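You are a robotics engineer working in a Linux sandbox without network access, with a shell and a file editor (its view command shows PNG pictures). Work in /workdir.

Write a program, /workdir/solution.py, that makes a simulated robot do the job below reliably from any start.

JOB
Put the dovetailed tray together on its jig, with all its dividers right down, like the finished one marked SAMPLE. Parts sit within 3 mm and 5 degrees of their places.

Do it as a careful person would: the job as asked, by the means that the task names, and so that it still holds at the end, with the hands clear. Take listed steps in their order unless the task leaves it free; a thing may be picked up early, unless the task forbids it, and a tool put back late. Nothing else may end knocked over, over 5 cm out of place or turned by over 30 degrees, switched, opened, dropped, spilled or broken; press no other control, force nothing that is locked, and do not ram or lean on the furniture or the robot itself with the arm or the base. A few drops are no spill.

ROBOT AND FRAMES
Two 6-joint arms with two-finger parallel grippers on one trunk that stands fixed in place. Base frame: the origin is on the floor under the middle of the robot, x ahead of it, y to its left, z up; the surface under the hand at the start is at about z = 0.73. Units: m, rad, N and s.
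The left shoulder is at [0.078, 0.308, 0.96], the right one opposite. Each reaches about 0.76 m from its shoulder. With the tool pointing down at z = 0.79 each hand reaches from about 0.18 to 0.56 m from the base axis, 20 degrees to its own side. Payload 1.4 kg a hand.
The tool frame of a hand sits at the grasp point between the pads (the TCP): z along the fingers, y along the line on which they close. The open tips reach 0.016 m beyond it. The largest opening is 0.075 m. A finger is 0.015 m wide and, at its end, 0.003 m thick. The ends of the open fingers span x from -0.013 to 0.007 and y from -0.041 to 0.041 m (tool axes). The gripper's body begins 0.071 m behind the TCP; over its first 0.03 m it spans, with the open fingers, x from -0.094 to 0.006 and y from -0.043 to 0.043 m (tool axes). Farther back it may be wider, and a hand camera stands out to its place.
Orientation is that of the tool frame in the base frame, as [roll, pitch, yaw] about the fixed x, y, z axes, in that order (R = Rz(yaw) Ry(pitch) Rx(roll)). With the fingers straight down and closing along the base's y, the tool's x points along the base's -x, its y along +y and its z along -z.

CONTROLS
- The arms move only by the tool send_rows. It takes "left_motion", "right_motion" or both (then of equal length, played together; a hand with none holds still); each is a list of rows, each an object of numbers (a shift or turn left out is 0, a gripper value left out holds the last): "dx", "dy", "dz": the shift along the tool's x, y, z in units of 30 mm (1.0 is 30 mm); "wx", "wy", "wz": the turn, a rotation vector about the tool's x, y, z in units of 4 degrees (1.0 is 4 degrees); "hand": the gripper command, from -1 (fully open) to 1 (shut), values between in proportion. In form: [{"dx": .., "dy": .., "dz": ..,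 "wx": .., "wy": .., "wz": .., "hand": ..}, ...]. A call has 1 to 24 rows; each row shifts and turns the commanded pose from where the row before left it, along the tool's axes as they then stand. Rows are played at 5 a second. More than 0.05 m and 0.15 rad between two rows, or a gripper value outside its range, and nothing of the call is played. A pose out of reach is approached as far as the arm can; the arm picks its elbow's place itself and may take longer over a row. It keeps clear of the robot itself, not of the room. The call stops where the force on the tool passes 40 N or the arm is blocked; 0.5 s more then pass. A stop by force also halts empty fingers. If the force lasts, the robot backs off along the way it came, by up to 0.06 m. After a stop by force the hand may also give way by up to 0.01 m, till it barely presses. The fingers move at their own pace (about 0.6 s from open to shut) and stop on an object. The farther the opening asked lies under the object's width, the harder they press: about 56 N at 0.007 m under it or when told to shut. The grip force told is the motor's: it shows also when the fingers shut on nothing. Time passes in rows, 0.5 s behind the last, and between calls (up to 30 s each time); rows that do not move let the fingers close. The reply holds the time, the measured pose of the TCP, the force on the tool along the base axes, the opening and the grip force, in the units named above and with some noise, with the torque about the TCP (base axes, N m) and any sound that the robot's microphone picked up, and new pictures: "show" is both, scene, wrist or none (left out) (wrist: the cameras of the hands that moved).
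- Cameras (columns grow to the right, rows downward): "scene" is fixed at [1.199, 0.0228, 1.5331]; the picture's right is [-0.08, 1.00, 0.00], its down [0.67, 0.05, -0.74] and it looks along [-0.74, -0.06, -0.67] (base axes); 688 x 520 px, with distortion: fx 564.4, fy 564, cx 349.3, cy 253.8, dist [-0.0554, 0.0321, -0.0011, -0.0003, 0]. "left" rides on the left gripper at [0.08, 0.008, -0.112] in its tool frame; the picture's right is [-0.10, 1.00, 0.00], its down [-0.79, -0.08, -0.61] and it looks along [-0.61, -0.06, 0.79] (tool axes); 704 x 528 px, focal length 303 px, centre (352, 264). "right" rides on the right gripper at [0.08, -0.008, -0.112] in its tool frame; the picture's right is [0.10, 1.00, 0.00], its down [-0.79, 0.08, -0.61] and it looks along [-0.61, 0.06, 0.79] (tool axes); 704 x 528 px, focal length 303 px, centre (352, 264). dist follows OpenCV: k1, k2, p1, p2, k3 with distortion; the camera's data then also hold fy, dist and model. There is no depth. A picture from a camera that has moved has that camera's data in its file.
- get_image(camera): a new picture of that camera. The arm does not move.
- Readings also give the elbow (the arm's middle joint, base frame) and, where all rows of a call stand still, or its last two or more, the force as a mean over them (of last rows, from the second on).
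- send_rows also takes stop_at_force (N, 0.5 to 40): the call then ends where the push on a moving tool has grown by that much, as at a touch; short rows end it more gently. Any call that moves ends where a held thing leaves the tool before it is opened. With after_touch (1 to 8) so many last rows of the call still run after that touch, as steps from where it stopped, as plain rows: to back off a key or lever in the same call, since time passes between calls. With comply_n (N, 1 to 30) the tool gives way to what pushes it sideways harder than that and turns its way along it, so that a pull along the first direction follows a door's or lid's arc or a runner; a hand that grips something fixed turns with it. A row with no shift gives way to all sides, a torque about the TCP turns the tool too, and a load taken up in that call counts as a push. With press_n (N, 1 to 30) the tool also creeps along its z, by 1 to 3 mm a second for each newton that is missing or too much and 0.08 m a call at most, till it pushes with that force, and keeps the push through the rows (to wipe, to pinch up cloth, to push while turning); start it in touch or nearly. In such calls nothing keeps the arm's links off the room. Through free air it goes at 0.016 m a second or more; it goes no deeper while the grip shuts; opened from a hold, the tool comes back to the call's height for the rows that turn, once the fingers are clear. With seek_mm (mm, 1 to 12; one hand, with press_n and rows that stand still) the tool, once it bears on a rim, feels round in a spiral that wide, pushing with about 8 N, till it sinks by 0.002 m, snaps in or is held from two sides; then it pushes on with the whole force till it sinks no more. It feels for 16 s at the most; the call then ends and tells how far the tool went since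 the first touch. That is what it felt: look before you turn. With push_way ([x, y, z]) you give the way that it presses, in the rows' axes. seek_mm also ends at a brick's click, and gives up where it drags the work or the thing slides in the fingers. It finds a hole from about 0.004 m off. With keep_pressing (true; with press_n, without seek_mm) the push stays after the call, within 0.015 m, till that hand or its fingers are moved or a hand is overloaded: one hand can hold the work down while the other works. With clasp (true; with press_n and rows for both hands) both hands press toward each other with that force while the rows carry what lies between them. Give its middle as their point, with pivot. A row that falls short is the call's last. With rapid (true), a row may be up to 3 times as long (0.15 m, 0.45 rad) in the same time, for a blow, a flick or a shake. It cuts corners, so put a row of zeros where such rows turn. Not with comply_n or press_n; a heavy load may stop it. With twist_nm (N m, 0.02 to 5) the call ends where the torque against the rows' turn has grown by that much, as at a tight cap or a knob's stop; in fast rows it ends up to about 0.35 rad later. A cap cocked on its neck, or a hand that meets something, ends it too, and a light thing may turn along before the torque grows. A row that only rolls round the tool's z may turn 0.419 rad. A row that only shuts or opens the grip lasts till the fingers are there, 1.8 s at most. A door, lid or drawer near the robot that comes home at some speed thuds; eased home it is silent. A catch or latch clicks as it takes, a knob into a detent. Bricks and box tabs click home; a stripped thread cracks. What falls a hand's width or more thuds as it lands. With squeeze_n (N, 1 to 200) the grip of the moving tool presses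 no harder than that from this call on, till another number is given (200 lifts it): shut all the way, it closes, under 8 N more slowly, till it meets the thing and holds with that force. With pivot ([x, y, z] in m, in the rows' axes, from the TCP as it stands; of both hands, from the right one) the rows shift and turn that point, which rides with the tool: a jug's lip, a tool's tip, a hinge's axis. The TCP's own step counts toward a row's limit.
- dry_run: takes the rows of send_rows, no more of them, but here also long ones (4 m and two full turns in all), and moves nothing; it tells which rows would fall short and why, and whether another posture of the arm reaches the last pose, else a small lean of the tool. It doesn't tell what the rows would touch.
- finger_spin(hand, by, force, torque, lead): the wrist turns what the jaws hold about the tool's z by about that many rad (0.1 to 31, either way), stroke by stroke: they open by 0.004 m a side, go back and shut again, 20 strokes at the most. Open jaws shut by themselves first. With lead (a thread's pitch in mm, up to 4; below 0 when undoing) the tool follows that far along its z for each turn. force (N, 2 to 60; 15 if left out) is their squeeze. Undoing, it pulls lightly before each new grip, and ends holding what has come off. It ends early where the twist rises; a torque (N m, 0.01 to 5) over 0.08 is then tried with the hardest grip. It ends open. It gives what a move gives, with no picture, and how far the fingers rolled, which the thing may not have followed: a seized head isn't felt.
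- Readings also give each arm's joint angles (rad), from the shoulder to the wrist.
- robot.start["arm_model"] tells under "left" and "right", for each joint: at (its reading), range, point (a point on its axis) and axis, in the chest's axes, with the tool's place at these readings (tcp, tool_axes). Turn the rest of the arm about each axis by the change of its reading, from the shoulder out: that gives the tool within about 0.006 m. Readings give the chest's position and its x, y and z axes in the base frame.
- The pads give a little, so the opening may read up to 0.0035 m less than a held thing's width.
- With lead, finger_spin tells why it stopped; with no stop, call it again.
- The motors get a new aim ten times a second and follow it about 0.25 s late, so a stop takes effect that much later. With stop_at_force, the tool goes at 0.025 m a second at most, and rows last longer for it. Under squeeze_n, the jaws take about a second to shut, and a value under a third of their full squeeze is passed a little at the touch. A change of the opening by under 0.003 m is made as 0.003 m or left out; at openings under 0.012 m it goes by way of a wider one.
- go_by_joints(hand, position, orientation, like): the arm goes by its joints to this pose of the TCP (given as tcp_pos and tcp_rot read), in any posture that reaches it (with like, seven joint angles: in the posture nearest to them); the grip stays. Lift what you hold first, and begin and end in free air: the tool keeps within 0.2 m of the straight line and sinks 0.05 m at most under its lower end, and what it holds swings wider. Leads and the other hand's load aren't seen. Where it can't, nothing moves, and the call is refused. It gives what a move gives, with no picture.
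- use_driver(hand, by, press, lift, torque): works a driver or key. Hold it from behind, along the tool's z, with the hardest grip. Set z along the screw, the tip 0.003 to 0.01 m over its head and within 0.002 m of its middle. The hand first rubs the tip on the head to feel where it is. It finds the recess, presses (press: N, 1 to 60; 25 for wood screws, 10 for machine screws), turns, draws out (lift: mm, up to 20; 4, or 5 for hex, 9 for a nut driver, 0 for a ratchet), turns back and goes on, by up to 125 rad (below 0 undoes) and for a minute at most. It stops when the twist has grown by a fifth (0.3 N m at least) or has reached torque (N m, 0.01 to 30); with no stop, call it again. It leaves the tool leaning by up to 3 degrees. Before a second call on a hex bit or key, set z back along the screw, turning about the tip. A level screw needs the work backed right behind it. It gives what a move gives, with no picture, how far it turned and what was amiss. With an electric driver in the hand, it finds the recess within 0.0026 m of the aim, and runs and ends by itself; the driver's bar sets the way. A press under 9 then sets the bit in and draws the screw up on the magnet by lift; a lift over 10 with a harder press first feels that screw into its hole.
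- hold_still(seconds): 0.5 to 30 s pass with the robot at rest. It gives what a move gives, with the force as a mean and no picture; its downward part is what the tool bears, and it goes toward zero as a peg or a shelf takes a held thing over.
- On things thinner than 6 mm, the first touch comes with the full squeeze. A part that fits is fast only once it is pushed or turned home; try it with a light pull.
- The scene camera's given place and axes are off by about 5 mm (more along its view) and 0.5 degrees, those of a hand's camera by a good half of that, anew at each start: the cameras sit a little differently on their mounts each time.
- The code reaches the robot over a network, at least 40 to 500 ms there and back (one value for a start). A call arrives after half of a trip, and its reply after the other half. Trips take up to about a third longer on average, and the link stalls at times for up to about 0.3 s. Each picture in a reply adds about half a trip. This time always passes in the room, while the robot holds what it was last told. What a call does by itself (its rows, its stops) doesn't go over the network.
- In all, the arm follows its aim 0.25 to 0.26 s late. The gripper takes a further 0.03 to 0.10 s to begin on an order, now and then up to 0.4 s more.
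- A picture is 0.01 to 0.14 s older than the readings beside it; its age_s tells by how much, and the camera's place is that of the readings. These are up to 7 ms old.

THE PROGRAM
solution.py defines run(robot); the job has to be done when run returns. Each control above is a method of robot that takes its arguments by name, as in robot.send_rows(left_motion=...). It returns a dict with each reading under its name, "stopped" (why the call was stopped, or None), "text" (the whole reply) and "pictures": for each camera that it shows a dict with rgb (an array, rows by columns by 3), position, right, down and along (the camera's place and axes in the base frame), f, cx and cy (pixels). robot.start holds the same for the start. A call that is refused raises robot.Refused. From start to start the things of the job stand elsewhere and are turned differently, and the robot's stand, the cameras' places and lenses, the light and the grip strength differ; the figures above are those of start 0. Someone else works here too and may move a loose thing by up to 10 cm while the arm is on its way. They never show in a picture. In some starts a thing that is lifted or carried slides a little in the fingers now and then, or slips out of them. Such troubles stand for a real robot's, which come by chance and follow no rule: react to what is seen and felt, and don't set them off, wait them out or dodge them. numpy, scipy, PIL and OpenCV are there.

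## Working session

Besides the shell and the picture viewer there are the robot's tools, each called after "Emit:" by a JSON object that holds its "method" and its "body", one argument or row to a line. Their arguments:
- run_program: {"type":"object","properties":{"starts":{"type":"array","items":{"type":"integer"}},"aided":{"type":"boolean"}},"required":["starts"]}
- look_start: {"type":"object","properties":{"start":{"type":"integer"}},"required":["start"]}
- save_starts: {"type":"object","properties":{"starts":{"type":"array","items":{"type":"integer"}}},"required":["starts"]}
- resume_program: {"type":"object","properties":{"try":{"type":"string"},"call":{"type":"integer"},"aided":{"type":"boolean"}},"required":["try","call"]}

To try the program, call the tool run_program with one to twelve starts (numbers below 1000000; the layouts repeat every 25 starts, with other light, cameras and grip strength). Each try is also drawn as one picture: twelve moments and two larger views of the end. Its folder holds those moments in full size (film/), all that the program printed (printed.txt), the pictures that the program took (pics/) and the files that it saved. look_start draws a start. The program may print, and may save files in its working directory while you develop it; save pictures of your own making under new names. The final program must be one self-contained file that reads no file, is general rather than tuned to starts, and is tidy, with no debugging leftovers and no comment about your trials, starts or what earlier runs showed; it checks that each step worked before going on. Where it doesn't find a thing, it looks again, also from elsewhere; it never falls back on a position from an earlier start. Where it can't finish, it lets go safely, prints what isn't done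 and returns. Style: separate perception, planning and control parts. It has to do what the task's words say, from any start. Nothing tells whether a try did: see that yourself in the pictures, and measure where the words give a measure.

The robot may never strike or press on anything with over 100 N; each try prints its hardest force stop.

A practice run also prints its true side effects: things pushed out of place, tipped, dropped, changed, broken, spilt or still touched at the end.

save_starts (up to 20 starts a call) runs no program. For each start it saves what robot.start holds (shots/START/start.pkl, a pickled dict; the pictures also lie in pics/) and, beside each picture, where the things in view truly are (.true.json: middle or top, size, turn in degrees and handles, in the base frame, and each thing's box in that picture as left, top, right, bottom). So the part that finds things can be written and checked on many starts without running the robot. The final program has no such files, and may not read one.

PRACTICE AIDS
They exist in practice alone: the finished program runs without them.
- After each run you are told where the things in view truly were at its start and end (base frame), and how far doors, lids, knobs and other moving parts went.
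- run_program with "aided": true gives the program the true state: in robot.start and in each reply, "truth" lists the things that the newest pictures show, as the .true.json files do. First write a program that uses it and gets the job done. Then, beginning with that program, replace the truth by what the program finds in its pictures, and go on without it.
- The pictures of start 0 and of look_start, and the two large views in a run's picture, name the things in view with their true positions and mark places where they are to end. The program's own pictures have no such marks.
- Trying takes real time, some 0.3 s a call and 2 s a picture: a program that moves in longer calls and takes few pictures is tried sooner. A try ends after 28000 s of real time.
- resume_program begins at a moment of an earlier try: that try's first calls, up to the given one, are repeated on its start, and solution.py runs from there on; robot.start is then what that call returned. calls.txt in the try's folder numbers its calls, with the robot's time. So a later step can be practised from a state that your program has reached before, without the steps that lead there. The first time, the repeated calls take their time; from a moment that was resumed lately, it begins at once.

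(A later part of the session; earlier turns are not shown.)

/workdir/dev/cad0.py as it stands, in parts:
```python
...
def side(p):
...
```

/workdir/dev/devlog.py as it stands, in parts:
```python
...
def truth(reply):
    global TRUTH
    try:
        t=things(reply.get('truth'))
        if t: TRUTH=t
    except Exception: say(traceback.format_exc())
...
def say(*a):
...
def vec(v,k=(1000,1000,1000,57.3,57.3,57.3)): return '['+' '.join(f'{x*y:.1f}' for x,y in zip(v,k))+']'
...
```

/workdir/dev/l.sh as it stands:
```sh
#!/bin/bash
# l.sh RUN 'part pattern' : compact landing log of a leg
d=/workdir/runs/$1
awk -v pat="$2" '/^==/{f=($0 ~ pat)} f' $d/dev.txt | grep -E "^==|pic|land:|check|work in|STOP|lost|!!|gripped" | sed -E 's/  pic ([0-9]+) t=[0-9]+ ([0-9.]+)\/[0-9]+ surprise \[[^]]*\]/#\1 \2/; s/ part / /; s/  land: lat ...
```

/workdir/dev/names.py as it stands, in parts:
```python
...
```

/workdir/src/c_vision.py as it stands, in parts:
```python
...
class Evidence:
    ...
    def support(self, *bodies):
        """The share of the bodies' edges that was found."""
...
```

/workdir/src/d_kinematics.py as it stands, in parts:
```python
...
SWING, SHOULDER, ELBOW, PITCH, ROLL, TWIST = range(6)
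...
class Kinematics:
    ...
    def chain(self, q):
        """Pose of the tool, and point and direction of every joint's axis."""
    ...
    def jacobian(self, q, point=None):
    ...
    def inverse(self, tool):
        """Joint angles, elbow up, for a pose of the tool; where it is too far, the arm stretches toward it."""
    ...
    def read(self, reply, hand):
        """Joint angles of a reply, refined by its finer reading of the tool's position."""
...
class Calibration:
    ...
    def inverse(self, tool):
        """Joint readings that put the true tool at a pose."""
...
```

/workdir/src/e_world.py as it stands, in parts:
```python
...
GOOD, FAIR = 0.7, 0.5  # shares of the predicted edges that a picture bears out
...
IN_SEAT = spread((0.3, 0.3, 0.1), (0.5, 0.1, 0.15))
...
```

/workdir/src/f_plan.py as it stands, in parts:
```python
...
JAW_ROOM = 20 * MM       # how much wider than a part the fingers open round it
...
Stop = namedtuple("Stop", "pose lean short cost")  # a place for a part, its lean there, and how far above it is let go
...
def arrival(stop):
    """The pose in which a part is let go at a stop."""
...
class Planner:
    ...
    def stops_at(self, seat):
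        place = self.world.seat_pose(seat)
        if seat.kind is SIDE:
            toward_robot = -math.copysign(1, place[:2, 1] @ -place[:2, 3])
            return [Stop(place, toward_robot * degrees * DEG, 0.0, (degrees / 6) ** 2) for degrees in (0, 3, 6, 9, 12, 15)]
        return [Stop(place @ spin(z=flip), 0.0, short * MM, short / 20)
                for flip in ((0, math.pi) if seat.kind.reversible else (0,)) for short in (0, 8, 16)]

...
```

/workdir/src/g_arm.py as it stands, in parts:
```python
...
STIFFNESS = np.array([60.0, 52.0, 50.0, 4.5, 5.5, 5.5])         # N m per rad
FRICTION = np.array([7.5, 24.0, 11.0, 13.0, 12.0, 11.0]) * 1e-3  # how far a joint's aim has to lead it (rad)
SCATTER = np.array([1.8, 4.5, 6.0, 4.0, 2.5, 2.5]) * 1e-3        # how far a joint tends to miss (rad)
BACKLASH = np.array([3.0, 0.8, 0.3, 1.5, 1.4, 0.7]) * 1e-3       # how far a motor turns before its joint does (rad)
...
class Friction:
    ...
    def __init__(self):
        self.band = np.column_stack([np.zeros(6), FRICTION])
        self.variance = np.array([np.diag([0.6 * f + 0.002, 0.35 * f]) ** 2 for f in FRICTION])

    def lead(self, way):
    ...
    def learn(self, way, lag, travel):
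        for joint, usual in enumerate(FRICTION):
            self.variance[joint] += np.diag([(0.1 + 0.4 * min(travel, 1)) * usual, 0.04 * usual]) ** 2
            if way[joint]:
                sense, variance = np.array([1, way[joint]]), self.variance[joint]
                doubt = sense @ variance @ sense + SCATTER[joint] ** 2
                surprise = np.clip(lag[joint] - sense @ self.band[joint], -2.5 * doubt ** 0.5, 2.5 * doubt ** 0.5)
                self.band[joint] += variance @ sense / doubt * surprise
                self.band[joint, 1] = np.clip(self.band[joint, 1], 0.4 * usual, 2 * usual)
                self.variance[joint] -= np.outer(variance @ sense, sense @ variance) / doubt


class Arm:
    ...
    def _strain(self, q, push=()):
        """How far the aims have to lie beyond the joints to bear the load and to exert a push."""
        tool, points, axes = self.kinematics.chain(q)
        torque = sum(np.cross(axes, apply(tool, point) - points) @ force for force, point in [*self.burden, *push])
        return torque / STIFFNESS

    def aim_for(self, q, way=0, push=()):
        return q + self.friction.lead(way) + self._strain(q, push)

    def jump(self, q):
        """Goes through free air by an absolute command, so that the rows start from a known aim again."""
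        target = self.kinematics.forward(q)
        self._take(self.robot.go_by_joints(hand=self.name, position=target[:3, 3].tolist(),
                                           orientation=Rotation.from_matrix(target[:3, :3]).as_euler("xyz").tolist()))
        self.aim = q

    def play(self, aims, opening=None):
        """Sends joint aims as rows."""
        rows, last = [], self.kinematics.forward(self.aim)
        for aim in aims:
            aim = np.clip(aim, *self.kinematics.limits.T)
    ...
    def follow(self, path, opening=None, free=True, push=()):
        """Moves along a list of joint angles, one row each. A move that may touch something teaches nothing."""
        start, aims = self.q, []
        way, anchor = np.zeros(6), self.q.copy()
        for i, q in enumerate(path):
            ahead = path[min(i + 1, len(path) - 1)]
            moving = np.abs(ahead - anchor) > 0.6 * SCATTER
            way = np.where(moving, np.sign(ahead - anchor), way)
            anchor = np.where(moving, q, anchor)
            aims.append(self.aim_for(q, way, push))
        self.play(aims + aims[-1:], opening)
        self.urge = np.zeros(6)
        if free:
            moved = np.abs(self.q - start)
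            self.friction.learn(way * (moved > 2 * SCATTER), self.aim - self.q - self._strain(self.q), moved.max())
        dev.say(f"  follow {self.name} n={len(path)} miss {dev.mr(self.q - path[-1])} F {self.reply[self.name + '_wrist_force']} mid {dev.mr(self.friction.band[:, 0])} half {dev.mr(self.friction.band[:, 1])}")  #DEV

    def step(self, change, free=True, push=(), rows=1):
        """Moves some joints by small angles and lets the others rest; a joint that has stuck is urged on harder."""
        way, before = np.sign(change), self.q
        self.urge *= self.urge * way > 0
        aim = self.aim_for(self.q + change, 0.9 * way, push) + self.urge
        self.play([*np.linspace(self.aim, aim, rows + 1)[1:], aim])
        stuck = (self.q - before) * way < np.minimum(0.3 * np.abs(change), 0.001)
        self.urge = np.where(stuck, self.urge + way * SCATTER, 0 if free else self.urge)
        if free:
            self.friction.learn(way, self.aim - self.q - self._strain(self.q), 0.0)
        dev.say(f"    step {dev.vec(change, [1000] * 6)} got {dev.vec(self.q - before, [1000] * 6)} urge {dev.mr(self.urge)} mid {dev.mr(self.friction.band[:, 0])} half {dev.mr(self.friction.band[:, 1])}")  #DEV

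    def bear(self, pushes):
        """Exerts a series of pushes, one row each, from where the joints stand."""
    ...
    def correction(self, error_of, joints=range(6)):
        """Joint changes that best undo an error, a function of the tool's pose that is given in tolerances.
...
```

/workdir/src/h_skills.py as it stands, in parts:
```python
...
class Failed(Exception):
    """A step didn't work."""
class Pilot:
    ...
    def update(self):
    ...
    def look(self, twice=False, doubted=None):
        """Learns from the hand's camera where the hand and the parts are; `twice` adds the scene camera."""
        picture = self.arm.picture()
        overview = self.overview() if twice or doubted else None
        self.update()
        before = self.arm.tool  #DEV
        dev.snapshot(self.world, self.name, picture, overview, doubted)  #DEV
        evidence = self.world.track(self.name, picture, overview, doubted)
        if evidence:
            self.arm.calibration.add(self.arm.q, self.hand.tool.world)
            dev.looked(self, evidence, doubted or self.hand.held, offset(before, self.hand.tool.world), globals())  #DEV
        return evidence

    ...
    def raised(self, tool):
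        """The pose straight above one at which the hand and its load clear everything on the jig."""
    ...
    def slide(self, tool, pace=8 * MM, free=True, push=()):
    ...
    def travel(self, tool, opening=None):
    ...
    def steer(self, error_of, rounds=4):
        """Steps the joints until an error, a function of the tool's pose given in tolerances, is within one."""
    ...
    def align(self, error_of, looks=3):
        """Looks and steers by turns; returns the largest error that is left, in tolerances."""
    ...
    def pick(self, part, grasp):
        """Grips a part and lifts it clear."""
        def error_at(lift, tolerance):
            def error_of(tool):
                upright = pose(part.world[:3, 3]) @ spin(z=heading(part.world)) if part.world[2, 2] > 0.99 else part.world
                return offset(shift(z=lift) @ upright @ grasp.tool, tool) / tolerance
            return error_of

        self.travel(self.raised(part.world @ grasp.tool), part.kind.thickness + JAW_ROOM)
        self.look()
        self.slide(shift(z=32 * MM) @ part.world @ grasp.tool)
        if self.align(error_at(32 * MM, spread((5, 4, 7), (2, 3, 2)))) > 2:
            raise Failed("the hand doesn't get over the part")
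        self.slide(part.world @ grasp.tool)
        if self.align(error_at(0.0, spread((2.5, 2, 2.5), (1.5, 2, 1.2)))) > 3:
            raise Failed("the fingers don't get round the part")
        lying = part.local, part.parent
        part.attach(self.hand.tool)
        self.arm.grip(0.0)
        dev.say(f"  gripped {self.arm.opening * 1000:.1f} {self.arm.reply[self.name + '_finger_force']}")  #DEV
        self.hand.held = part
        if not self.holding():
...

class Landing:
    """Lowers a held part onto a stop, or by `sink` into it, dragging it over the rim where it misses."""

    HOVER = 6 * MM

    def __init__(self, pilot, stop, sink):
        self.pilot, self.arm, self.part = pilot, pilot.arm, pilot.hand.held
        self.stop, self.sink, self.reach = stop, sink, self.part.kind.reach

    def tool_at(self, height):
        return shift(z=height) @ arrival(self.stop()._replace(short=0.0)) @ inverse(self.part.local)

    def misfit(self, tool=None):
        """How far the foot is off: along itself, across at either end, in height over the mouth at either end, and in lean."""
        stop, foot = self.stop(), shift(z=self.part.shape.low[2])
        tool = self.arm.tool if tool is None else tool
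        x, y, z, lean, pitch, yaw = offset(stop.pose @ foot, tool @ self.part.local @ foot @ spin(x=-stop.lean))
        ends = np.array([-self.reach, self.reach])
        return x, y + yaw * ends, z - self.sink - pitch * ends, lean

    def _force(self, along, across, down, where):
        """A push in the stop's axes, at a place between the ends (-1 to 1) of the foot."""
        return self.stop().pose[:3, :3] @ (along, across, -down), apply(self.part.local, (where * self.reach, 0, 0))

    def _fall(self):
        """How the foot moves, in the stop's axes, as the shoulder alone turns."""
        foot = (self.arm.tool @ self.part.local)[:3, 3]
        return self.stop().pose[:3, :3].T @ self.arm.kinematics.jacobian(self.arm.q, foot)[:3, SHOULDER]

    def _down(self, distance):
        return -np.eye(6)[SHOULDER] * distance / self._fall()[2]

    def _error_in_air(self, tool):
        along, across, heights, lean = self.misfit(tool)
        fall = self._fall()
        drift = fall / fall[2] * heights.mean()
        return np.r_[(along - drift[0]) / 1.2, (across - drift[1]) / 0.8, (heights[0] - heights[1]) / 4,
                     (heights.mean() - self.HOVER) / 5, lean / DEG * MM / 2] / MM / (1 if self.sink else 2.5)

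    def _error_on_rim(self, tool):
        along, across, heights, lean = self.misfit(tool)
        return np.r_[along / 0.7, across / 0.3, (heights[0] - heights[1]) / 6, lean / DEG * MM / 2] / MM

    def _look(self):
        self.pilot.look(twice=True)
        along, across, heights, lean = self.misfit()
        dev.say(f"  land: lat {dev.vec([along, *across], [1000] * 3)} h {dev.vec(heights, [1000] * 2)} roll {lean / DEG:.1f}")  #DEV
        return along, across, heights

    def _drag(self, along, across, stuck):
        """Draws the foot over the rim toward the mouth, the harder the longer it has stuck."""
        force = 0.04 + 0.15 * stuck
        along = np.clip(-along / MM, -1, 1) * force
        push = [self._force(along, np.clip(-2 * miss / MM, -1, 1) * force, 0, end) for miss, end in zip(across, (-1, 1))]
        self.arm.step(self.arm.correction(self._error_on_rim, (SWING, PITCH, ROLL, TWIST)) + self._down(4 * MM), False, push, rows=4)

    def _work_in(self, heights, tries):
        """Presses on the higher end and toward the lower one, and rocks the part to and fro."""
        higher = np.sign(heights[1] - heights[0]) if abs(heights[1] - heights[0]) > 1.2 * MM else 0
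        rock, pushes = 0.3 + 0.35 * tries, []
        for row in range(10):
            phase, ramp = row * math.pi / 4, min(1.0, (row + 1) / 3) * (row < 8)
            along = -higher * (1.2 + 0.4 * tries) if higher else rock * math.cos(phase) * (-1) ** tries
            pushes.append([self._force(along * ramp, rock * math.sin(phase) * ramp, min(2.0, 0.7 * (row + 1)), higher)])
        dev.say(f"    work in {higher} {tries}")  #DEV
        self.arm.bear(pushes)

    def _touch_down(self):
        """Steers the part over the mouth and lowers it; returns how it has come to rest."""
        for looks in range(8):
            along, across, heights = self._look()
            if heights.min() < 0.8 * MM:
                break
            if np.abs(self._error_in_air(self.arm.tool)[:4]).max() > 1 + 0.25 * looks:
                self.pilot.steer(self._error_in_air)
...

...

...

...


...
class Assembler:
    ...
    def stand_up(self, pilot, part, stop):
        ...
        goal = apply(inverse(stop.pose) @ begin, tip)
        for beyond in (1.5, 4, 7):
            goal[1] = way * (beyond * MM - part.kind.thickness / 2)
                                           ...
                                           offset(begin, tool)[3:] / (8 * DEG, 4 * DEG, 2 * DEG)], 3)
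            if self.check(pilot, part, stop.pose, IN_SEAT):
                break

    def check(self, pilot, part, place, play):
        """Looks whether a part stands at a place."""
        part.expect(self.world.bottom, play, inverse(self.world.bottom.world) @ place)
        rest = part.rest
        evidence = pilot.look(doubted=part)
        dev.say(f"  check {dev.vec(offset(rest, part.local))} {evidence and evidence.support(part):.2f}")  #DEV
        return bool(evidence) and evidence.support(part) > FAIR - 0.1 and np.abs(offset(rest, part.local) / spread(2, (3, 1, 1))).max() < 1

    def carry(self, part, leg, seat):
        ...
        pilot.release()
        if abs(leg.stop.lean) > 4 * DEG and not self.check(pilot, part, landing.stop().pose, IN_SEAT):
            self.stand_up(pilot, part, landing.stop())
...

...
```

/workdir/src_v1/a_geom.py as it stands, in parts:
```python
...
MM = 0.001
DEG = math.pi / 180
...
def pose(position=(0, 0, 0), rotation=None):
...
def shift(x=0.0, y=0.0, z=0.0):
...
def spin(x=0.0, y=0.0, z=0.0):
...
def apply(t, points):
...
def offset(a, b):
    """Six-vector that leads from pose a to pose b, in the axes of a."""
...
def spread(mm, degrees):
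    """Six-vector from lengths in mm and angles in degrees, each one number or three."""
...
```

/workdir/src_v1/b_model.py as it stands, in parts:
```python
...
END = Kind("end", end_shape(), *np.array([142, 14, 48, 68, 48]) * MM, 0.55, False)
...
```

```bash
cd /workdir && for r in 013_start2 013_start14; do dev/l.sh $r 'far side|near side' | grep -vE "^#[0-9]+ [0-9.]+$" | sed -E 's/\[[^]]*\] ERR/ERR/' | tail -32; done; grep -B8 -A6 "moved \[1.7" runs/013_start2/dev.txt | grep -E "review|moved|pic" | cut -c1-200
```

```text
#22 0.93 0.72/292 ERR [0.9 -0.4 -0.4 0.1 11.9 12.0]  L [-0.1 -0.4 0] h [0.7 -0] r 0.1
    work in 0 0
#23 0.95 0.70/278 ERR [0.5 0.3 0.7 -0.2 11.6 12.0]  L [-0.1 -0.4 -0.7] h [-3.6 -4.1] r 0.4
#24 0.93 0.78/267 ERR [0.4 0.4 0.2 -0.1 11.8 12.0]  L [0 -0.6 -0.7] h [-4.4 -4.1] r 0.2
#25 0.93 0.78/265 ERR [0.4 -0.5 0.1 -0.1 12.1 12.0]  L [0 -0.6 -0.8] h [-4.4 -4.0] r -0.1
#26 0.93 0.76/271 ERR [0.4 -0.5 0.1 -0.1 12.1 12.0]  L [0.1 -0.6 -0.7] h [-4.4 -4.0] r -0.1
  !! moved [0.1 1.1 3.5 -12.1 -0.1 0]
#27 0.86 0.79/251 ERR [0.5 -0.5 0 -0.1 12.0 12.0]
  check [0.1 1.2 3.6 -12.0 -0.1 0] 0.79
#28 0.73 0.57/318 ERR [0.6 -0.7 0 0 2.2 4.0]
  check [0.1 -0.7 0 2.2 0.1 0.1] 0.57
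  !! moved [1.3 -2.2 1.3 0.1 -0.8 0.3]
#29 0.90 0.86/237 ERR [0.3 -0.4 0.1 0 0.6 0]
  check [-0.4 -1.4 0.1 -0.6 -0 0.1] 0.86
== near side left cost 0 grasp [-2.9 0 34.3 0 166.0 0] lean 0 short 0
  gripped 13.5 57.6
#33 0.93 0.84/217 ERR [-1.5 0.3 -3.2 0.1 0.3 0]
#34 0.94 0.90/311 ERR [0.2 -0.4 -0.1 0.7 0.9 1.0]
#35 0.92 0.83/282 ERR [-0 0 -0.2 -0.5 0.3 0]  L [-1.8 1.6 3.0] h [7.7 7.9] r 0.3
#36 0.93 0.86/280 ERR [-0.2 -0.3 -0.2 -0.1 0.6 1.0]  L [0 2.8 2.6] h [7.0 8.6] r 0.2
#37 0.90 0.83/280 ERR [-0.4 0.2 -0 -0.1 0.5 0]  L [-0.3 1.1 1.0] h [3.4 4.6] r -0.2
#38 0.90 0.73/305 ERR [-0.4 -0.3 -0.7 -0.1 0.4 1.0]  L [-1.3 -0.4 -0.5] h [-0.9 -0.4] r -0.3
    work in 0 0
#39 0.90 0.72/304 ERR [-0.5 0.2 -0.6 -0.1 0.4 1.0]  L [-0.3 -0.8 -1.2] h [-2.0 -1.2] r -0.4
#40 0.90 0.72/304 ERR [-0.5 0.2 -0.6 -0.1 0.4 1.0]  L [-0.3 -0.8 -1.1] h [-2.0 -1.2] r -0.4
#41 0.90 0.72/299 ERR [-0.3 -0.3 -0.7 -0.1 0.4 1.0]  L [-0.2 -0.3 -0.6] h [-2.0 -1.3] r -0.4
    work in 0 1
#42 0.92 0.71/291 ERR [-0.5 -0.5 -0.2 -0 0.7 1.0]  L [0.6 -0.8 -0.7] h [-8.6 -7.8] r -0.7
#43 0.93 0.82/253 ERR [-0.5 -0.6 -0.3 -0 0.3 0]  L [0.6 -0.6 -0.6] h [-8.6 -7.9] r -0.1
  !! moved [0.4 -1.1 0 -0.8 -0.2 -0.1]
#44 0.89 0.83/274 ERR [-0.5 0.1 -0.2 -0 0.2 0]
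  check [0.5 -0.9 -0.2 -0 -0.2 0] 0.83
#21 0.92 0.90/130 ERR [-0.1 -0.1 0.3 0 0.1 0]
#22 0.96 0.90/159 ERR [-0.2 0.7 0.2 0.1 13.2 13.0]
#23 0.93 0.93/143 ERR [-0.1 -0.8 1.8 -0.1 12.5 12.0]  L [-1.3 -0.7 -1.0] h [13.1 12.1] r -0.5
#24 0.97 0.93/147 ERR [-0.3 0.2 0.1 -0 13.0 13.0]  L [-0.4 -4.2 -4.5] h [6.1 5.4] r -1.0
#25 0.97 0.91/140 ERR [-0.3 0.2 0.5 -0.1 12.5 12.0]  L [-0.4 -1.8 -2.2] h [5.4 4.8] r -0.5
#26 0.96 0.89/141 ERR [-0.1 -1.1 1.3 -0.2 12.2 12.0]  L [-0.2 -0.8 -1.3] h [2.4 1.9] r -0.2
#27 0.96 0.87/143 ERR [0 -0.3 -0.2 -0.1 12.0 12.0]  L [-0.1 -0.3 -0.8] h [-0.4 -0.7] r -0
    work in 0 0
#28 0.98 0.89/139 ERR [-0.1 0.1 0.1 0.2 12.0 12.0]  L [0.7 -1.5 -1.2] h [-4.4 -4.2] r -0
#29 0.98 0.88/143 ERR [-0.4 0.1 0.1 0.1 12.0 12.0]  L [0.5 -1.5 -1.3] h [-4.4 -4.2] r -0
#30 0.98 0.86/143 ERR [-0.4 0.1 0.2 0.1 12.3 12.0]  L [0.5 -1.6 -1.4] h [-4.3 -4.2] r -0.3
#31 0.97 0.86/143 ERR [-0.3 0.1 0.2 0.1 12.3 12.0]  L [0.5 -1.5 -1.4] h [-4.3 -4.2] r -0.3
  !! moved [0.6 0.2 3.6 -12.4 -0.1 0.1]
#32 0.93 0.86/169 ERR [-0.2 -0 0.1 0.2 12.3 12.0]
  check [0.7 0.1 3.5 -12.3 -0.2 0.1] 0.86
  !! moved [-0.2 -2.9 -0.9 1.8 -0.6 0.3]
#33 0.82 0.72/273 ERR [-0.3 -0.5 -0.3 0.2 2.0 2.0]
  check [0.4 -0.3 -0.3 2.0 -0 0.1] 0.72
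#34 0.87 0.78/270 ERR [-0.6 0.4 0 0.1 0.3 0]
  check [0.1 -0.1 0 0.3 0 0] 0.78
== near side left cost 0.1 grasp [-2.8 0 33.9 0 159.0 0] lean 0 short 0
  gripped 13.5 57.7
#38 0.92 0.88/201 ERR [0.7 1.0 -0.3 -0 0.4 1.0]
#39 0.95 0.90/138 ERR [0.6 -0.2 -0 -0 0.9 1.0]
#40 0.93 0.86/139 ERR [-0.2 -0.7 0.1 -0 0.7 0]  L [0.3 2.6 2.6] h [6.9 7.3] r 0.7
#41 0.93 0.79/143 ERR [0.2 -0.1 -0.3 -0.1 0.3 1.0]  L [-0.4 -0.1 -0.3] h [-1.2 -1.4] r -0.3
    work in 0 0
#42 0.93 0.86/132 ERR [0.3 -0.5 0 -0 0.4 1.0]  L [-0.2 -0.7 -0.6] h [-7.9 -8.0] r -0.4
#43 0.93 0.86/132 ERR [0.3 -0.5 -0 -0 0.4 1.0]  L [-0.2 -0.6 -0.6] h [-8.0 -8.1] r -0.4
  !! moved [-0.2 -1.4 0.1 -1.2 -0 -0.1]
#44 0.91 0.87/164 ERR [0.2 -0.6 0.1 -0 1.3 0]
  check [-0.4 -1.8 0.1 -1.3 0 -0] 0.87
    review 46.7/0.74 other 47.8/0.74 [-0.2 -0.0 0.4 -0.0 -0.1 0.0]
  pic 155 t=688 0.82/1178 surprise [0.2 0.4 -0.7 -0.1 0.2 -0.1] part 0.74/103 [0.1 0.0 0.6 -0.1 0.2 -0.0] ERR [0.2 -0.3 -0.3 -0.1 0.4 0.0]
    review 41.6/0.73 other 43.3/0.75 [-0.3 -0.0 0.4 0.0 -0.0 0.0]
  pic 156 t=692 0.90/1479 surprise [0.0 0.5 -0.3 -0.1 -0.1 0.1] part 0.73/93 [0.2 0.0 0.7 -0.1 0.1 -0.0] ERR [-0.3 0.2 -0.7 0.2 0.5 1.0]
    review 26.7/0.58 other 41.1/0.74 [1.1 0.2 -2.5 -0.2 0.8 0.1]
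  !! moved [1.7 0.2 -2.5 -0.4 0.8 0.1]
  pic 157 t=695 0.90/1419 surprise [-1.4 0.1 0.0 -0.0 -0.2 0.1] part 0.73/90 [-0.0 0.2 0.0 -0.4 -0.0 0.1] ERR [3.5 1.5 3.7 -0.1 0.3 0.0]
```

```bash
cd /workdir && python - <<'E'
p='/workdir/src/g_arm.py';t=open(p).read()
t=t.replace('''            self.variance[joint] += np.diag([(0.1 + 0.4 * min(travel, 1)) * usual, 0.04 * usual]) ** 2''','''            self.variance[joint] += np.diag([(1 + 3 * min(travel, 1)) * DRIFT[joint], 0.04 * usual]) ** 2''')
t=t.replace('''np.diag([0.6 * f + 0.002, 0.35 * f]) ** 2 for f in FRICTION])''','''np.diag([6 * d, 0.3 * f]) ** 2 for d, f in zip(DRIFT, FRICTION)])''')
t=t.replace('''SCATTER = np''','''DRIFT = np.array([0.7, 1.0, 1.0, 1.2, 1.0, 1.0]) * 1e-3          # how far the middle of that band wanders (rad)
SCATTER = np''')
t=t.replace("FRICTION = np.array([7.5, 24.0, 11.0, 13.0, 12.0, 11.0])","FRICTION = np.array([8.0, 25.0, 13.0, 14.0, 13.0, 11.0])")
t=t.replace('''        torque = sum(np.cross(axes, apply(tool, point) - points) @ force for force, point in [*self.burden, *push])
        return torque / STIFFNESS

    def aim_for(self, q, way=0, push=()):
        return q + self.friction.lead(way) + self._strain(q, push)
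''','''        torque = sum(np.cross(axes, apply(tool, point) - points) @ force for force, point in [*self.burden, *push])
        return torque / STIFFNESS - np.eye(6)[SHOULDER] * 0.03 * (self._stretch(q) - 0.25)

    def _stretch(self, q):
        points = self.kinematics.chain(q)[1]
        return np.linalg.norm((points[PITCH] - points[SHOULDER])[:2])

    def _drag(self, q):
        """Each joint's friction as a share of its usual one; the shoulder's grows as the arm stretches."""
        return 1 + np.eye(6)[SHOULDER] * 1.75 * (self._stretch(q) - 0.4)

    def _learn(self, way, travel):
        self.friction.learn(way * self._drag(self.q), self.aim - self.q - self._strain(self.q), travel)

    def aim_for(self, q, way=0, push=()):
        return q + self.friction.lead(way * self._drag(q)) + self._strain(q, push)
''')
t=t.replace("self.friction.learn(way * (moved > 2 * SCATTER), self.aim - self.q - self._strain(self.q), moved.max())","self._learn(way * (moved > 2 * SCATTER), moved.max())")
t=t.replace("self.friction.learn(way, self.aim - self.q - self._strain(self.q), 0.0)","self._learn(way, 0.0)")
open(p,'w').write(t)

p='/workdir/src/f_plan.py';t=open(p).read()
t=t.replace('''            return [Stop(place, toward_robot * degrees * DEG, 0.0, (degrees / 6) ** 2) for degrees in (0, 3, 6, 9, 12, 15)]''','''            return [Stop(place, toward_robot * degrees * DEG, short * MM, (degrees / 6) ** 2)
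                    for degrees, short in ((0, 0), (3, 0), (6, 0), (9, 2), (12, 3.5), (15, 4.5))]''')
open(p,'w').write(t)

p='/workdir/src/h_skills.py';t=open(p).read()
t=t.replace('''        picture = self.arm.picture()
        overview = self.overview() if twice or doubted else None
        self.update()
''','''        for _ in range(3):
            before = self.arm.tool
            overview = self.overview() if twice or doubted else None
            picture = self.arm.picture()
            crept = np.linalg.norm(offset(before, self.arm.tool)[:3])
            if crept > 0.5 * MM: dev.say(f"    crept {crept * 1000:.1f}")  #DEV
            if crept < (1.5 if overview and self.hand.held else 3) * MM:
                break
        self.update()
''')
a=t.index("        self.travel(self.raised(part.world @ grasp.tool), part.kind");b=t.index("        self.slide(part.world @ grasp.tool)")
t=t[:a]+'''        above = self.raised(part.world @ grasp.tool)
        lift = above[2, 3] - (part.world @ grasp.tool)[2, 3]
        self.travel(above, part.kind.thickness + JAW_ROOM)
        if self.align(error_at(lift, spread((12, 6, 12), (3, 4, 3)))) > 2:
            raise Failed("the hand doesn't get over the part")
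'''+t[b:]
a=t.index("class Landing:");b=t.index("# ====",a)
t=t[:a]+'''class Landing:
    """Lowers a held part onto a stop, or by `sink` into it, dragging it over the rim where it misses."""

    HOVER = 6 * MM
    ENDS = np.array([-1, 1])

    def __init__(self, pilot, stop, sink):
        self.pilot, self.arm, self.part = pilot, pilot.arm, pilot.hand.held
        self.stop, self.sink, self.reach = stop, sink, self.part.kind.reach
        self.bias = 0.0  # how far along itself the part is aimed off the middle

    def tool_at(self, height):
        return shift(z=height) @ arrival(self.stop()._replace(short=0.0)) @ inverse(self.part.local)

    def misfit(self, tool):
        """How far the foot is off: along itself, across at either end, in height at either end, and in lean."""
        stop, foot = self.stop(), shift(z=self.part.shape.low[2])
        x, y, z, lean, pitch, yaw = offset(stop.pose @ foot, tool @ self.part.local @ foot @ spin(x=-stop.lean))
        return x, y + yaw * self.reach * self.ENDS, z - self.sink - pitch * self.reach * self.ENDS, lean

    def _foot(self, where):
        """The point of the foot at a place between its ends (-1 to 1), in the tool's frame."""
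        return apply(self.part.local, (where * self.reach, 0, 0))

    def _force(self, along, across, down, where):
        return self.stop().pose[:3, :3] @ (along, across, -down), self._foot(where)

    def _motion(self, where):
        """How a point of the foot moves with each joint, in the stop's axes."""
        return self.stop().pose[:3, :3].T @ self.arm.kinematics.jacobian(self.arm.q, apply(self.arm.tool, self._foot(where)))[:3]

    def _down(self, distance):
        """Lowers the part by the shoulder alone, which moves it more steadily than all joints together do."""
        return -np.eye(6)[SHOULDER] * distance / self._motion(0)[2, SHOULDER]

    def _error_in_air(self, tool):
        along, across, heights, lean = self.misfit(tool)
        drift = self._motion(0) @ self._down(heights.mean())
        return np.r_[(along + drift[0] - self.bias) / 1.2, (across + drift[1]) / 0.8, (heights[0] - heights[1]) / 4,
                     (heights.mean() - self.HOVER) / 5, lean / DEG * MM / 2] / MM / (1 if self.sink else 2.5)

    def _error_on_rim(self, tool):
        along, across, heights, lean = self.misfit(tool)
        return np.r_[(along - self.bias) / 0.5, across / 0.3, (heights[0] - heights[1]) / 6, lean / DEG * MM / 2] / MM

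    def _look(self, twice=False):
        self.pilot.look(twice)
        along, across, heights, lean = self.misfit(self.arm.tool)
        dev.say(f"  land: lat {dev.vec([along, *across], [1000] * 3)} h {dev.vec(heights, [1000] * 2)} roll {lean / DEG:.1f} b {self.bias * 1000:.1f}")  #DEV
        return along, across, heights

    def _drag(self, along, across, bearing, stuck):
        """Draws the foot over the rim toward the mouth, the harder the longer it has stuck."""
        change = self.arm.correction(self._error_on_rim, (SWING, PITCH, ROLL, TWIST))
        rise = (self._motion(bearing) @ change)[2]
        wedged = stuck % 2 and rise < -0.4 * MM
        force = 0.04 if wedged else 0.04 + 0.15 * stuck
        push = [self._force(np.clip((self.bias - along) / MM, -1, 1) * force, np.clip(-2 * miss / MM, -1, 1) * force, 0, end)
                for miss, end in zip(across, self.ENDS)]
        dev.say(f"    drag {stuck} bearing {bearing} wedged {bool(wedged)}")  #DEV
        self.arm.step(change + self._down(rise if wedged else 4 * MM), False, push, rows=4)

    def _work_in(self, bearing, tries):
        """Presses where the foot bears, and rocks it from side to side."""
        rock, press = 0.3 + 0.25 * tries, 1.8 + 0.4 * tries
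        dev.say(f"    work in {bearing} {tries}")  #DEV
        self.arm.bear([[self._force(0, rock * sway, press * min(1.0, (row + 1) / 3), bearing)]
                       for row, sway in enumerate((0, 0.5, 1, 0.5, -0.5, -1, -0.5, 0, 0))])

    def _touch_down(self, twice):
        """Steers the part over the mouth and lowers it; returns how it has come to rest."""
        steers = drops = 0
        while True:
            along, across, heights = self._look(twice and not steers + drops)
            if heights.min() < (0.8 + 0.4 * drops) * MM or steers + drops > 10:
                return along, across, heights
            if np.abs(self._error_in_air(self.arm.tool)[:4]).max() > 1 + 0.25 * steers:
                steers += 1
                self.pilot.steer(self._error_in_air)
            else:
                drop = self._down(heights.max() + (4 + 4 * drops) * MM)
                drops += 1
                self.arm.follow([self.arm.q + drop * share for share in (0.25, 0.5, 0.75, 1)], free=False)

    def _enter(self, along, across, heights):
        """Gets both ends into the mouth; False if the part has gone astray or doesn't go in."""
        enough = min(3 * MM, 0.6 * (self.sink - self.stop().short))
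        before, stuck, tries, pressed = np.full(3, math.inf), 0, 0, False
        for _ in range(14):
            if max(abs(along), np.abs(across).max()) > (3 if heights.min() < -3.5 * MM else 5) * MM:
                return False
            if heights.max() < -enough:
                return True
            if tries > 3:
                return False
            stuck = stuck + 1 if np.abs(np.r_[along, across] - before).max() < 0.4 * MM else max(0, stuck - 1)
            before, sunk = np.r_[along, across], heights < -1.8 * MM
            on_rim = (heights > -2.2 * MM) & (heights < 0.8 * MM)
            bearing = self.ENDS[on_rim].mean() if on_rim.any() else 0.0
            in_line = ((np.abs(across) < 0.8 * MM) | sunk).all()
            if in_line and sunk.sum() == 1 and on_rim[~sunk].all() and np.ptp(heights) > 1.2 * MM:
                lower = self.ENDS[sunk][0]  # the end on the rim lies too far out
                self.bias = lower * np.clip(lower * along + 0.8 * MM, 0, 1.4 * MM)
            elif in_line and pressed and not sunk.any():
                self.bias = 0.6 * MM * (-1) ** tries
            ready = sunk.all() or in_line and not pressed and (abs(along - self.bias) < 0.9 * MM or stuck > 1)
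            if ready:
                self._work_in(bearing, tries)
                tries += 1
            else:
                self._drag(along, across, bearing, stuck)
            pressed = ready
            along, across, heights = self._look()
        return False

    def _push_home(self):
        """Sinks the part as far as its stop asks; False if it turns out not to be in its seat."""
        short = self.stop().short
        for force in (0.0 if short else 1.0, 2.5, 5.0):
            if self.misfit(self.arm.tool)[2].max() + self.sink < (short + 3 * MM if short else 1.5 * MM):
                break
            self.pilot.slide(self.tool_at(short - 1 * MM), 5 * MM, False, [self._force(0, 0, force, 0)])
            along, across, _ = self._look()
            if max(abs(along), np.abs(across).max()) > 3 * MM:
                return False
        return True

    def run(self):
        self.pilot.travel(self.pilot.raised(self.tool_at(self.sink)))
        self.pilot.look(twice=True)
        for attempt in range(10):
            if attempt:
                self.pilot.slide(shift(z=self.HOVER - self.misfit(self.arm.tool)[2].min()) @ self.arm.tool, 5 * MM, False)
                self.bias /= 2
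            self.pilot.slide(self.tool_at(self.sink + self.HOVER + 2 * MM))
            along, across, heights = self._touch_down(twice=attempt > 0)
            if heights.min() < 2.5 * MM and (not self.sink or self._enter(along, across, heights) and self._push_home()):
                return
            dev.say("  !! landing again")  #DEV
        raise Failed("it doesn't go in")


'''+t[b:]
t=t.replace('''        rest = part.rest
        evidence = pilot.look(doubted=part)
        dev.say(f"  check {dev.vec(offset(rest, part.local))} {evidence and evidence.support(part):.2f}")  #DEV
        return bool(evidence) and evidence.support(part) > FAIR - 0.1 and np.abs(offset(rest, part.local) / spread(2, (3, 1, 1))).max() < 1
''','''        rest, top = part.rest, shift(z=0.7 * part.kind.height)
        evidence = pilot.look(doubted=part)
        error = offset(rest @ top, part.local @ top)
        dev.say(f"  check {dev.vec(error)} {evidence.support(part) if evidence else 0:.2f}")  #DEV
        return bool(evidence) and evidence.support(part) > FAIR - 0.1 and np.abs(error / spread((2, 2.5, 2), (3.5, 1, 1))).max() < 1
''')
t=t.replace('''        if abs(leg.stop.lean) > 4 * DEG and not self.check(''','''        if abs(leg.stop.lean) > 7 * DEG or abs(leg.stop.lean) > 4 * DEG and not self.check(''')
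t=t.replace("for beyond in (1.5, 4, 7):","for beyond in (0.5, 3, 6):")
t=t.replace('''            if self.check(pilot, part, stop.pose, IN_SEAT):
                break
''','''            self.check(pilot, part, stop.pose, IN_SEAT)
            if offset(stop.pose, part.world)[3] * way < 4 * DEG:
                break
''')
open(p,'w').write(t)
p='/workdir/dev/devlog.py';t=open(p).read()
t=t.replace('''    global TRUTH
    try:
''','''    global TRUTH
    if N==0: say('keys',list(reply))
    try:
''')
open(p,'w').write(t)
E
sed -i 's/work in|STOP/work in|drag|crept|STOP/' dev/l.sh
python build.py && python dev/names.py
```

```text
1649 lines
unused globals ['SHORT', 'run']
unused methods []
```

Emit:
{"method": "run_program", "body": {
  "starts": [25,28,30,34],
  "aided": true
}}

```text
start 25: the program ran to its end; ended at 565 s after 361 calls; force stops 0; side effects: none; picture: runs/014_start25/film.png
truly, at the start (base frame, m): tray side middle [0.56, 0.245, 0.78], turned 0.0 degrees; tray side middle [0.56, 0.195, 0.78], turned 0.0 degrees; tray end middle [0.53, -0.411, 0.784], turned -90.0 degrees; tray end middle [0.53, -0.456, 0.784], turned -90.0 degrees; long divider middle [0.56, 0.149, 0.78], turned 0.0 degrees; long divider middle [0.56, 0.105, 0.78], turned 0.0 degrees; short divider middle [0.53, -0.263, 0.78], turned 0.0 degrees; short divider middle [0.53, -0.299, 0.78], turned 0.0 degrees; short divider middle [0.53, -0.335, 0.78], turned 0.0 degrees; short divider middle [0.53, -0.371, 0.78], turned 0.0 degrees
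truly, at the end (base frame, m): tray side middle [0.458, -0.095, 0.782], turned -90.0 degrees; tray side middle [0.601, -0.095, 0.782], turned 90.0 degrees; tray end middle [0.529, -0.199, 0.786], turned 90.0 degrees; tray end middle [0.529, 0.009, 0.786], turned -90.0 degrees; long divider middle [0.508, -0.095, 0.782], turned -90.0 degrees; long divider middle [0.551, -0.095, 0.782], turned 90.0 degrees; short divider middle [0.53, -0.035, 0.782], turned 0.0 degrees; short divider middle [0.529, -0.075, 0.782], turned 0.0 degrees; short divider middle [0.529, -0.115, 0.782], turned 0.0 degrees; short divider middle [0.529, -0.155, 0.782], turned 0.0 degrees; tray bottom middle [0.53, -0.095, 0.756], turned -90.0 degrees; dovetail jig board middle [0.56, -0.095, 0.752], turned -90.0 degrees
The tray is assembled.

start 28: the program ran to its end; ended at 544 s after 372 calls; force stops 0; side effects: none; picture: runs/014_start28/film.png
truly, at the start (base frame, m): tray side middle [0.51, 0.345, 0.78], turned 0.0 degrees; tray side middle [0.51, 0.295, 0.78], turned 0.0 degrees; tray end middle [0.48, -0.311, 0.784], turned -90.0 degrees; tray end middle [0.48, -0.356, 0.784], turned -90.0 degrees; long divider middle [0.51, 0.249, 0.78], turned 0.0 degrees; long divider middle [0.51, 0.205, 0.78], turned 0.0 degrees; short divider middle [0.48, -0.163, 0.78], turned 0.0 degrees; short divider middle [0.48, -0.199, 0.78], turned 0.0 degrees; short divider middle [0.48, -0.235, 0.78], turned 0.0 degrees; short divider middle [0.48, -0.271, 0.78], turned 0.0 degrees
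truly, at the end (base frame, m): tray side middle [0.408, 0.004, 0.782], turned -90.0 degrees; tray side middle [0.551, 0.004, 0.782], turned 90.0 degrees; tray end middle [0.479, -0.1, 0.786], turned 90.0 degrees; tray end middle [0.479, 0.108, 0.786], turned -90.0 degrees; long divider middle [0.458, 0.004, 0.782], turned -90.0 degrees; long divider middle [0.501, 0.004, 0.782], turned -90.0 degrees; short divider middle [0.479, 0.064, 0.782], turned 0.0 degrees; short divider middle [0.479, 0.024, 0.782], turned 0.0 degrees; short divider middle [0.479, -0.016, 0.782], turned 0.0 degrees; short divider middle [0.48, -0.056, 0.782], turned 0.0 degrees
The tray is assembled.

start 30: the program ran to its end; ended at 691 s after 402 calls; force stops 0; side effects: none; picture: runs/014_start30/film.png
truly, at the start (base frame, m): tray side middle [0.51, 0.395, 0.78], turned 0.0 degrees; tray side middle [0.51, 0.345, 0.78], turned 0.0 degrees; tray end middle [0.48, -0.261, 0.784], turned -90.0 degrees; tray end middle [0.48, -0.306, 0.784], turned -90.0 degrees; long divider middle [0.51, 0.299, 0.78], turned 0.0 degrees; long divider middle [0.51, 0.255, 0.78], turned 0.0 degrees; short divider middle [0.48, -0.113, 0.78], turned 0.0 degrees; short divider middle [0.48, -0.149, 0.78], turned 0.0 degrees; short divider middle [0.48, -0.185, 0.78], turned 0.0 degrees; short divider middle [0.48, -0.221, 0.78], turned 0.0 degrees
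truly, at the end (base frame, m): tray side middle [0.408, 0.056, 0.782], turned -90.0 degrees; tray side middle [0.55, 0.055, 0.782], turned 90.0 degrees; tray end middle [0.479, -0.048, 0.786], turned 90.0 degrees; tray end middle [0.479, 0.16, 0.786], turned -90.0 degrees; long divider middle [0.458, 0.056, 0.782], turned -90.0 degrees; long divider middle [0.501, 0.055, 0.782], turned -90.0 degrees; short divider middle [0.479, 0.076, 0.782], turned 0.0 degrees; short divider middle [0.479, 0.035, 0.782], turned 0.0 degrees; short divider middle [0.479, -0.005, 0.782], turned 0.0 degrees; short divider middle [0.479, 0.115, 0.782], turned 0.0 degrees; tray bottom middle [0.48, 0.055, 0.756], turned -90.0 degrees
short divider 4: it isn't seated
The tray is assembled.

start 34: the program ran to its end; ended at 998 s after 640 calls; force stops 0; side effects: dovetail cross0 is still touched; picture: runs/014_start34/film.png
truly, at the start (base frame, m): tray side middle [0.56, 0.395, 0.78], turned 0.0 degrees; tray side middle [0.56, 0.345, 0.78], turned 0.0 degrees; tray end middle [0.53, -0.261, 0.784], turned -90.0 degrees; tray end middle [0.53, -0.306, 0.784], turned -90.0 degrees; long divider middle [0.56, 0.299, 0.78], turned 0.0 degrees; long divider middle [0.56, 0.255, 0.78], turned 0.0 degrees; short divider middle [0.53, -0.113, 0.78], turned 0.0 degrees; short divider middle [0.53, -0.149, 0.78], turned 0.0 degrees; short divider middle [0.53, -0.185, 0.78], turned 0.0 degrees; short divider middle [0.53, -0.221, 0.78], turned 0.0 degrees
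truly, at the end (base frame, m): tray side middle [0.457, 0.056, 0.782], turned -90.0 degrees; tray side middle [0.601, 0.055, 0.782], turned 90.0 degrees; tray end middle [0.529, 0.159, 0.786], turned -90.0 degrees; tray end middle [0.529, -0.049, 0.786], turned 90.0 degrees; long divider middle [0.508, 0.055, 0.782], turned -90.0 degrees; long divider middle [0.551, 0.055, 0.782], turned -90.0 degrees; short divider middle [0.528, 0.035, 0.823], turned -1.0 degrees; short divider middle [0.53, -0.149, 0.78], turned 0.0 degrees; short divider middle [0.529, 0.115, 0.782], turned 0.0 degrees; short divider middle [0.529, 0.075, 0.782], turned 0.0 degrees; tray bottom middle [0.529, 0.055, 0.756], turned -90.0 degrees; dovetail jig board middle [0.56, 0.055, 0.752], turned -90.0 degrees; finished sample middle [0.871, -0.012, 0.76], turned -67.0 degrees
short divider 2: it isn't seated
short divider 3: it isn't seated
short divider 3: it doesn't go in
Gave up: a part is still in the hand
Not done: short divider 3, short divider 4
```

```bash
cd /workdir; cat > dev/o.sh <<'E'
#!/bin/bash
# o.sh RUN... : one line per leg
for r in "$@"; do echo "## $r $(grep CHECK /workdir/runs/$r/dev.txt | tail -1)"; grep -E "^==|land:|!!|check|STOP|lost|crept" /workdir/runs/$r/dev.txt | awk '/^==/{if(h)print h, n, c; h=$2" "$3" "$4" "$5" "$6; sub(/ cost.*/,"",h); n=0;c=""} /land:/{n++} /landing again/{c=c"A";next} /crept/{c=c"c";next} /moved/{c=c"M";next} /!!|STOP|lost/{c=c" |"$0} END{print h,n,c}' | sed 's/  */ /g; s/divider //; s/set down/down/' | cut -c1-200 | paste -sd';' ; done
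E
chmod +x dev/o.sh; dev/o.sh 014_start25 014_start28 014_start30 014_start34; grep -m2 keys runs/014_start25/dev.txt | cut -c1-600; dev/l.sh 014_start34 'short divider 2' | sed -E 's/\[[^]]*\] ERR/ERR/' | head -60
```

```text
## 014_start25 CHECKPOINT 9 t=513.2 real=1196
down left 3 ;far side right 7 MM;near side left 5 M;down right 2 ;right end right 5 ;left end right 4 ;far long right 4 ;near long left 8 ;short 1 right 4 ;short 2 right 6 ;short 3 right 4 ;short 4 right 5 M
## 014_start28 CHECKPOINT 9 t=500.0 real=1134
down left 3 M;far side right 5 ;near side left 4 M;down right 3 ;right end right 5 ;left end right 7 ;far long left 6 ;near long left 3 ;short 1 right 6 ;short 2 right 5 ;short 3 right 5 ;short 4 right 5 
## 014_start30 CHECKPOINT 9 t=590.9 real=1341
far side left 7 ;near side left 4 ;down right 3 M;right end left 5 ;down right 3 ;left end left 5 ;far long left 4 ;near long left 5 ;short 1 right 6 ;short 2 right 8 ;short 3 right 6 ;short 4 right 5 M | !! trouble it isn't seated;short 4 right 5 
## 014_start34 CHECKPOINT 8 t=626.0 real=1347
down left 3 ;far side left 8 M;near side left 8 M;down right 2 M;right end right 10 ;down right 2 MM;left end left 6 M;far long left 4 ;near long left 5 M;short 1 right 4 ;short 2 right 6 M | !! trouble it isn't seated;short 2 left 4 M;short 3 right 5 M | !! trouble it isn't seated;short 3 left 91 AAAAAAMAAAA | !! trouble it doesn't go in | !! gave up a part is still in the hand
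keys ['stopped', 'text', 'taken', 'truth', 'pictures']
keys ['stopped', 'text', 'taken', 'truth', 'pictures']
== short divider 2 right cost 2.3 grasp [-46.5 0 29.3 0 145.0 0] lean 0 short 016
#112 0.81
#113 0.77
  gripped 5.3 55.3
#114 0.81 0.88/83 ERR [0.2 -0.2 0.8 0.2 0.8 1.0]
#115 0.90 0.83/69 ERR [1.2 0.2 0.2 0.1 0.7 1.0]
#116 0.86 0.66/21 ERR [1.2 -0.1 0.6 0 0.5 1.0]  L [1.0 1.8 2.0] h [7.2 8.0] r 0.4 b 0
#117 0.85 0.66/21 ERR [1.3 -0.1 0.2 -0 0.1 0]  L [-0.1 0.6 0.7] h [1.3 1.1] r -0.1 b 0
    work in 0 0
#118 0.83 0.59/19 ERR [1.2 -0.1 0.2 0 1.0 1.0]  L [-3.5 -1.7 -1.3] h [0.1 -1.7] r -0.6 b 0
    drag 0 bearing 0 wedged False
#119 0.85 0.57/20 ERR [1.0 0.1 0.5 -0.2 0.4 0]  L [0.6 -0.1 -0.3] h [-1.6 -1.4] r -0.4 b 0
    work in 0 1
#120 0.86 0.52/18 ERR [1.5 -0.2 -0.2 -0.2 0.8 1.0]  L [-0.3 -0.5 -0.5] h [-9.4 -10.9] r -0.5 b 0
#121 0.83 0.58/13 ERR [0.7 -0.2 -0.3 -0.3 0.2 0]  L [1.0 -0.3 -0.5] h [-30.5 -30.1] r -0.2 b 0
  !! moved [3.5 0.9 3.1 1.4 1.2 0.2]
#122 0.83 0.92/78 ERR [4.9 0.6 1.2 0 2.2 0]
  check [4.4 0.2 1.2 2.0 0.8 0.1] 0.92
  !! trouble it isn't seated
== short divider 2 left cost 1.5 grasp [-2.5 0 29.3 0 145.0 0] lean 0 short 008
#123 0.92
#124 0.86
  gripped 5.0 54.8
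#125 0.91 0.69/86 ERR [4.3 -0.6 0.1 0.3 0.3 1.0]
  !! moved [-5.0 0.2 -0.3 0.1 -1.3 0.1]
#126 0.90 0.72/90 ERR [-0.6 -0.2 0.3 0.6 1.4 1.0]
#127 0.91 0.68/59 ERR [-0.6 -0.5 0.3 0.4 0.6 1.0]  L [2.4 -1.7 -1.1] h [7.6 8.9] r -0.3 b 0
#128 0.93 0.69/62 ERR [-0.2 -0.2 0.5 0.4 0.7 1.0]  L [-0.7 -0.2 0.4] h [-1.8 -3.2] r 0.3 b 0
    work in -1.0 0
#129 0.93 0.62/52 ERR [-0.2 -0.8 0.2 0.6 1.0 1.0]  L [-1.1 -0.3 0.5] h [-8.8 -10.9] r 0.2 b 0
#130 0.89 0.66/26 ERR [-0.2 -0.7 0.9 0.3 0.3 0]  L [-0.5 -0.1 0.1] h [-39.3 -39.0] r -0.2 b 0
#131 0.91 0.85/81 ERR [0.1 -0.8 -0 0.1 0.1 0]
  check [0 0.1 -0 -0.1 0 0] 0.85
```

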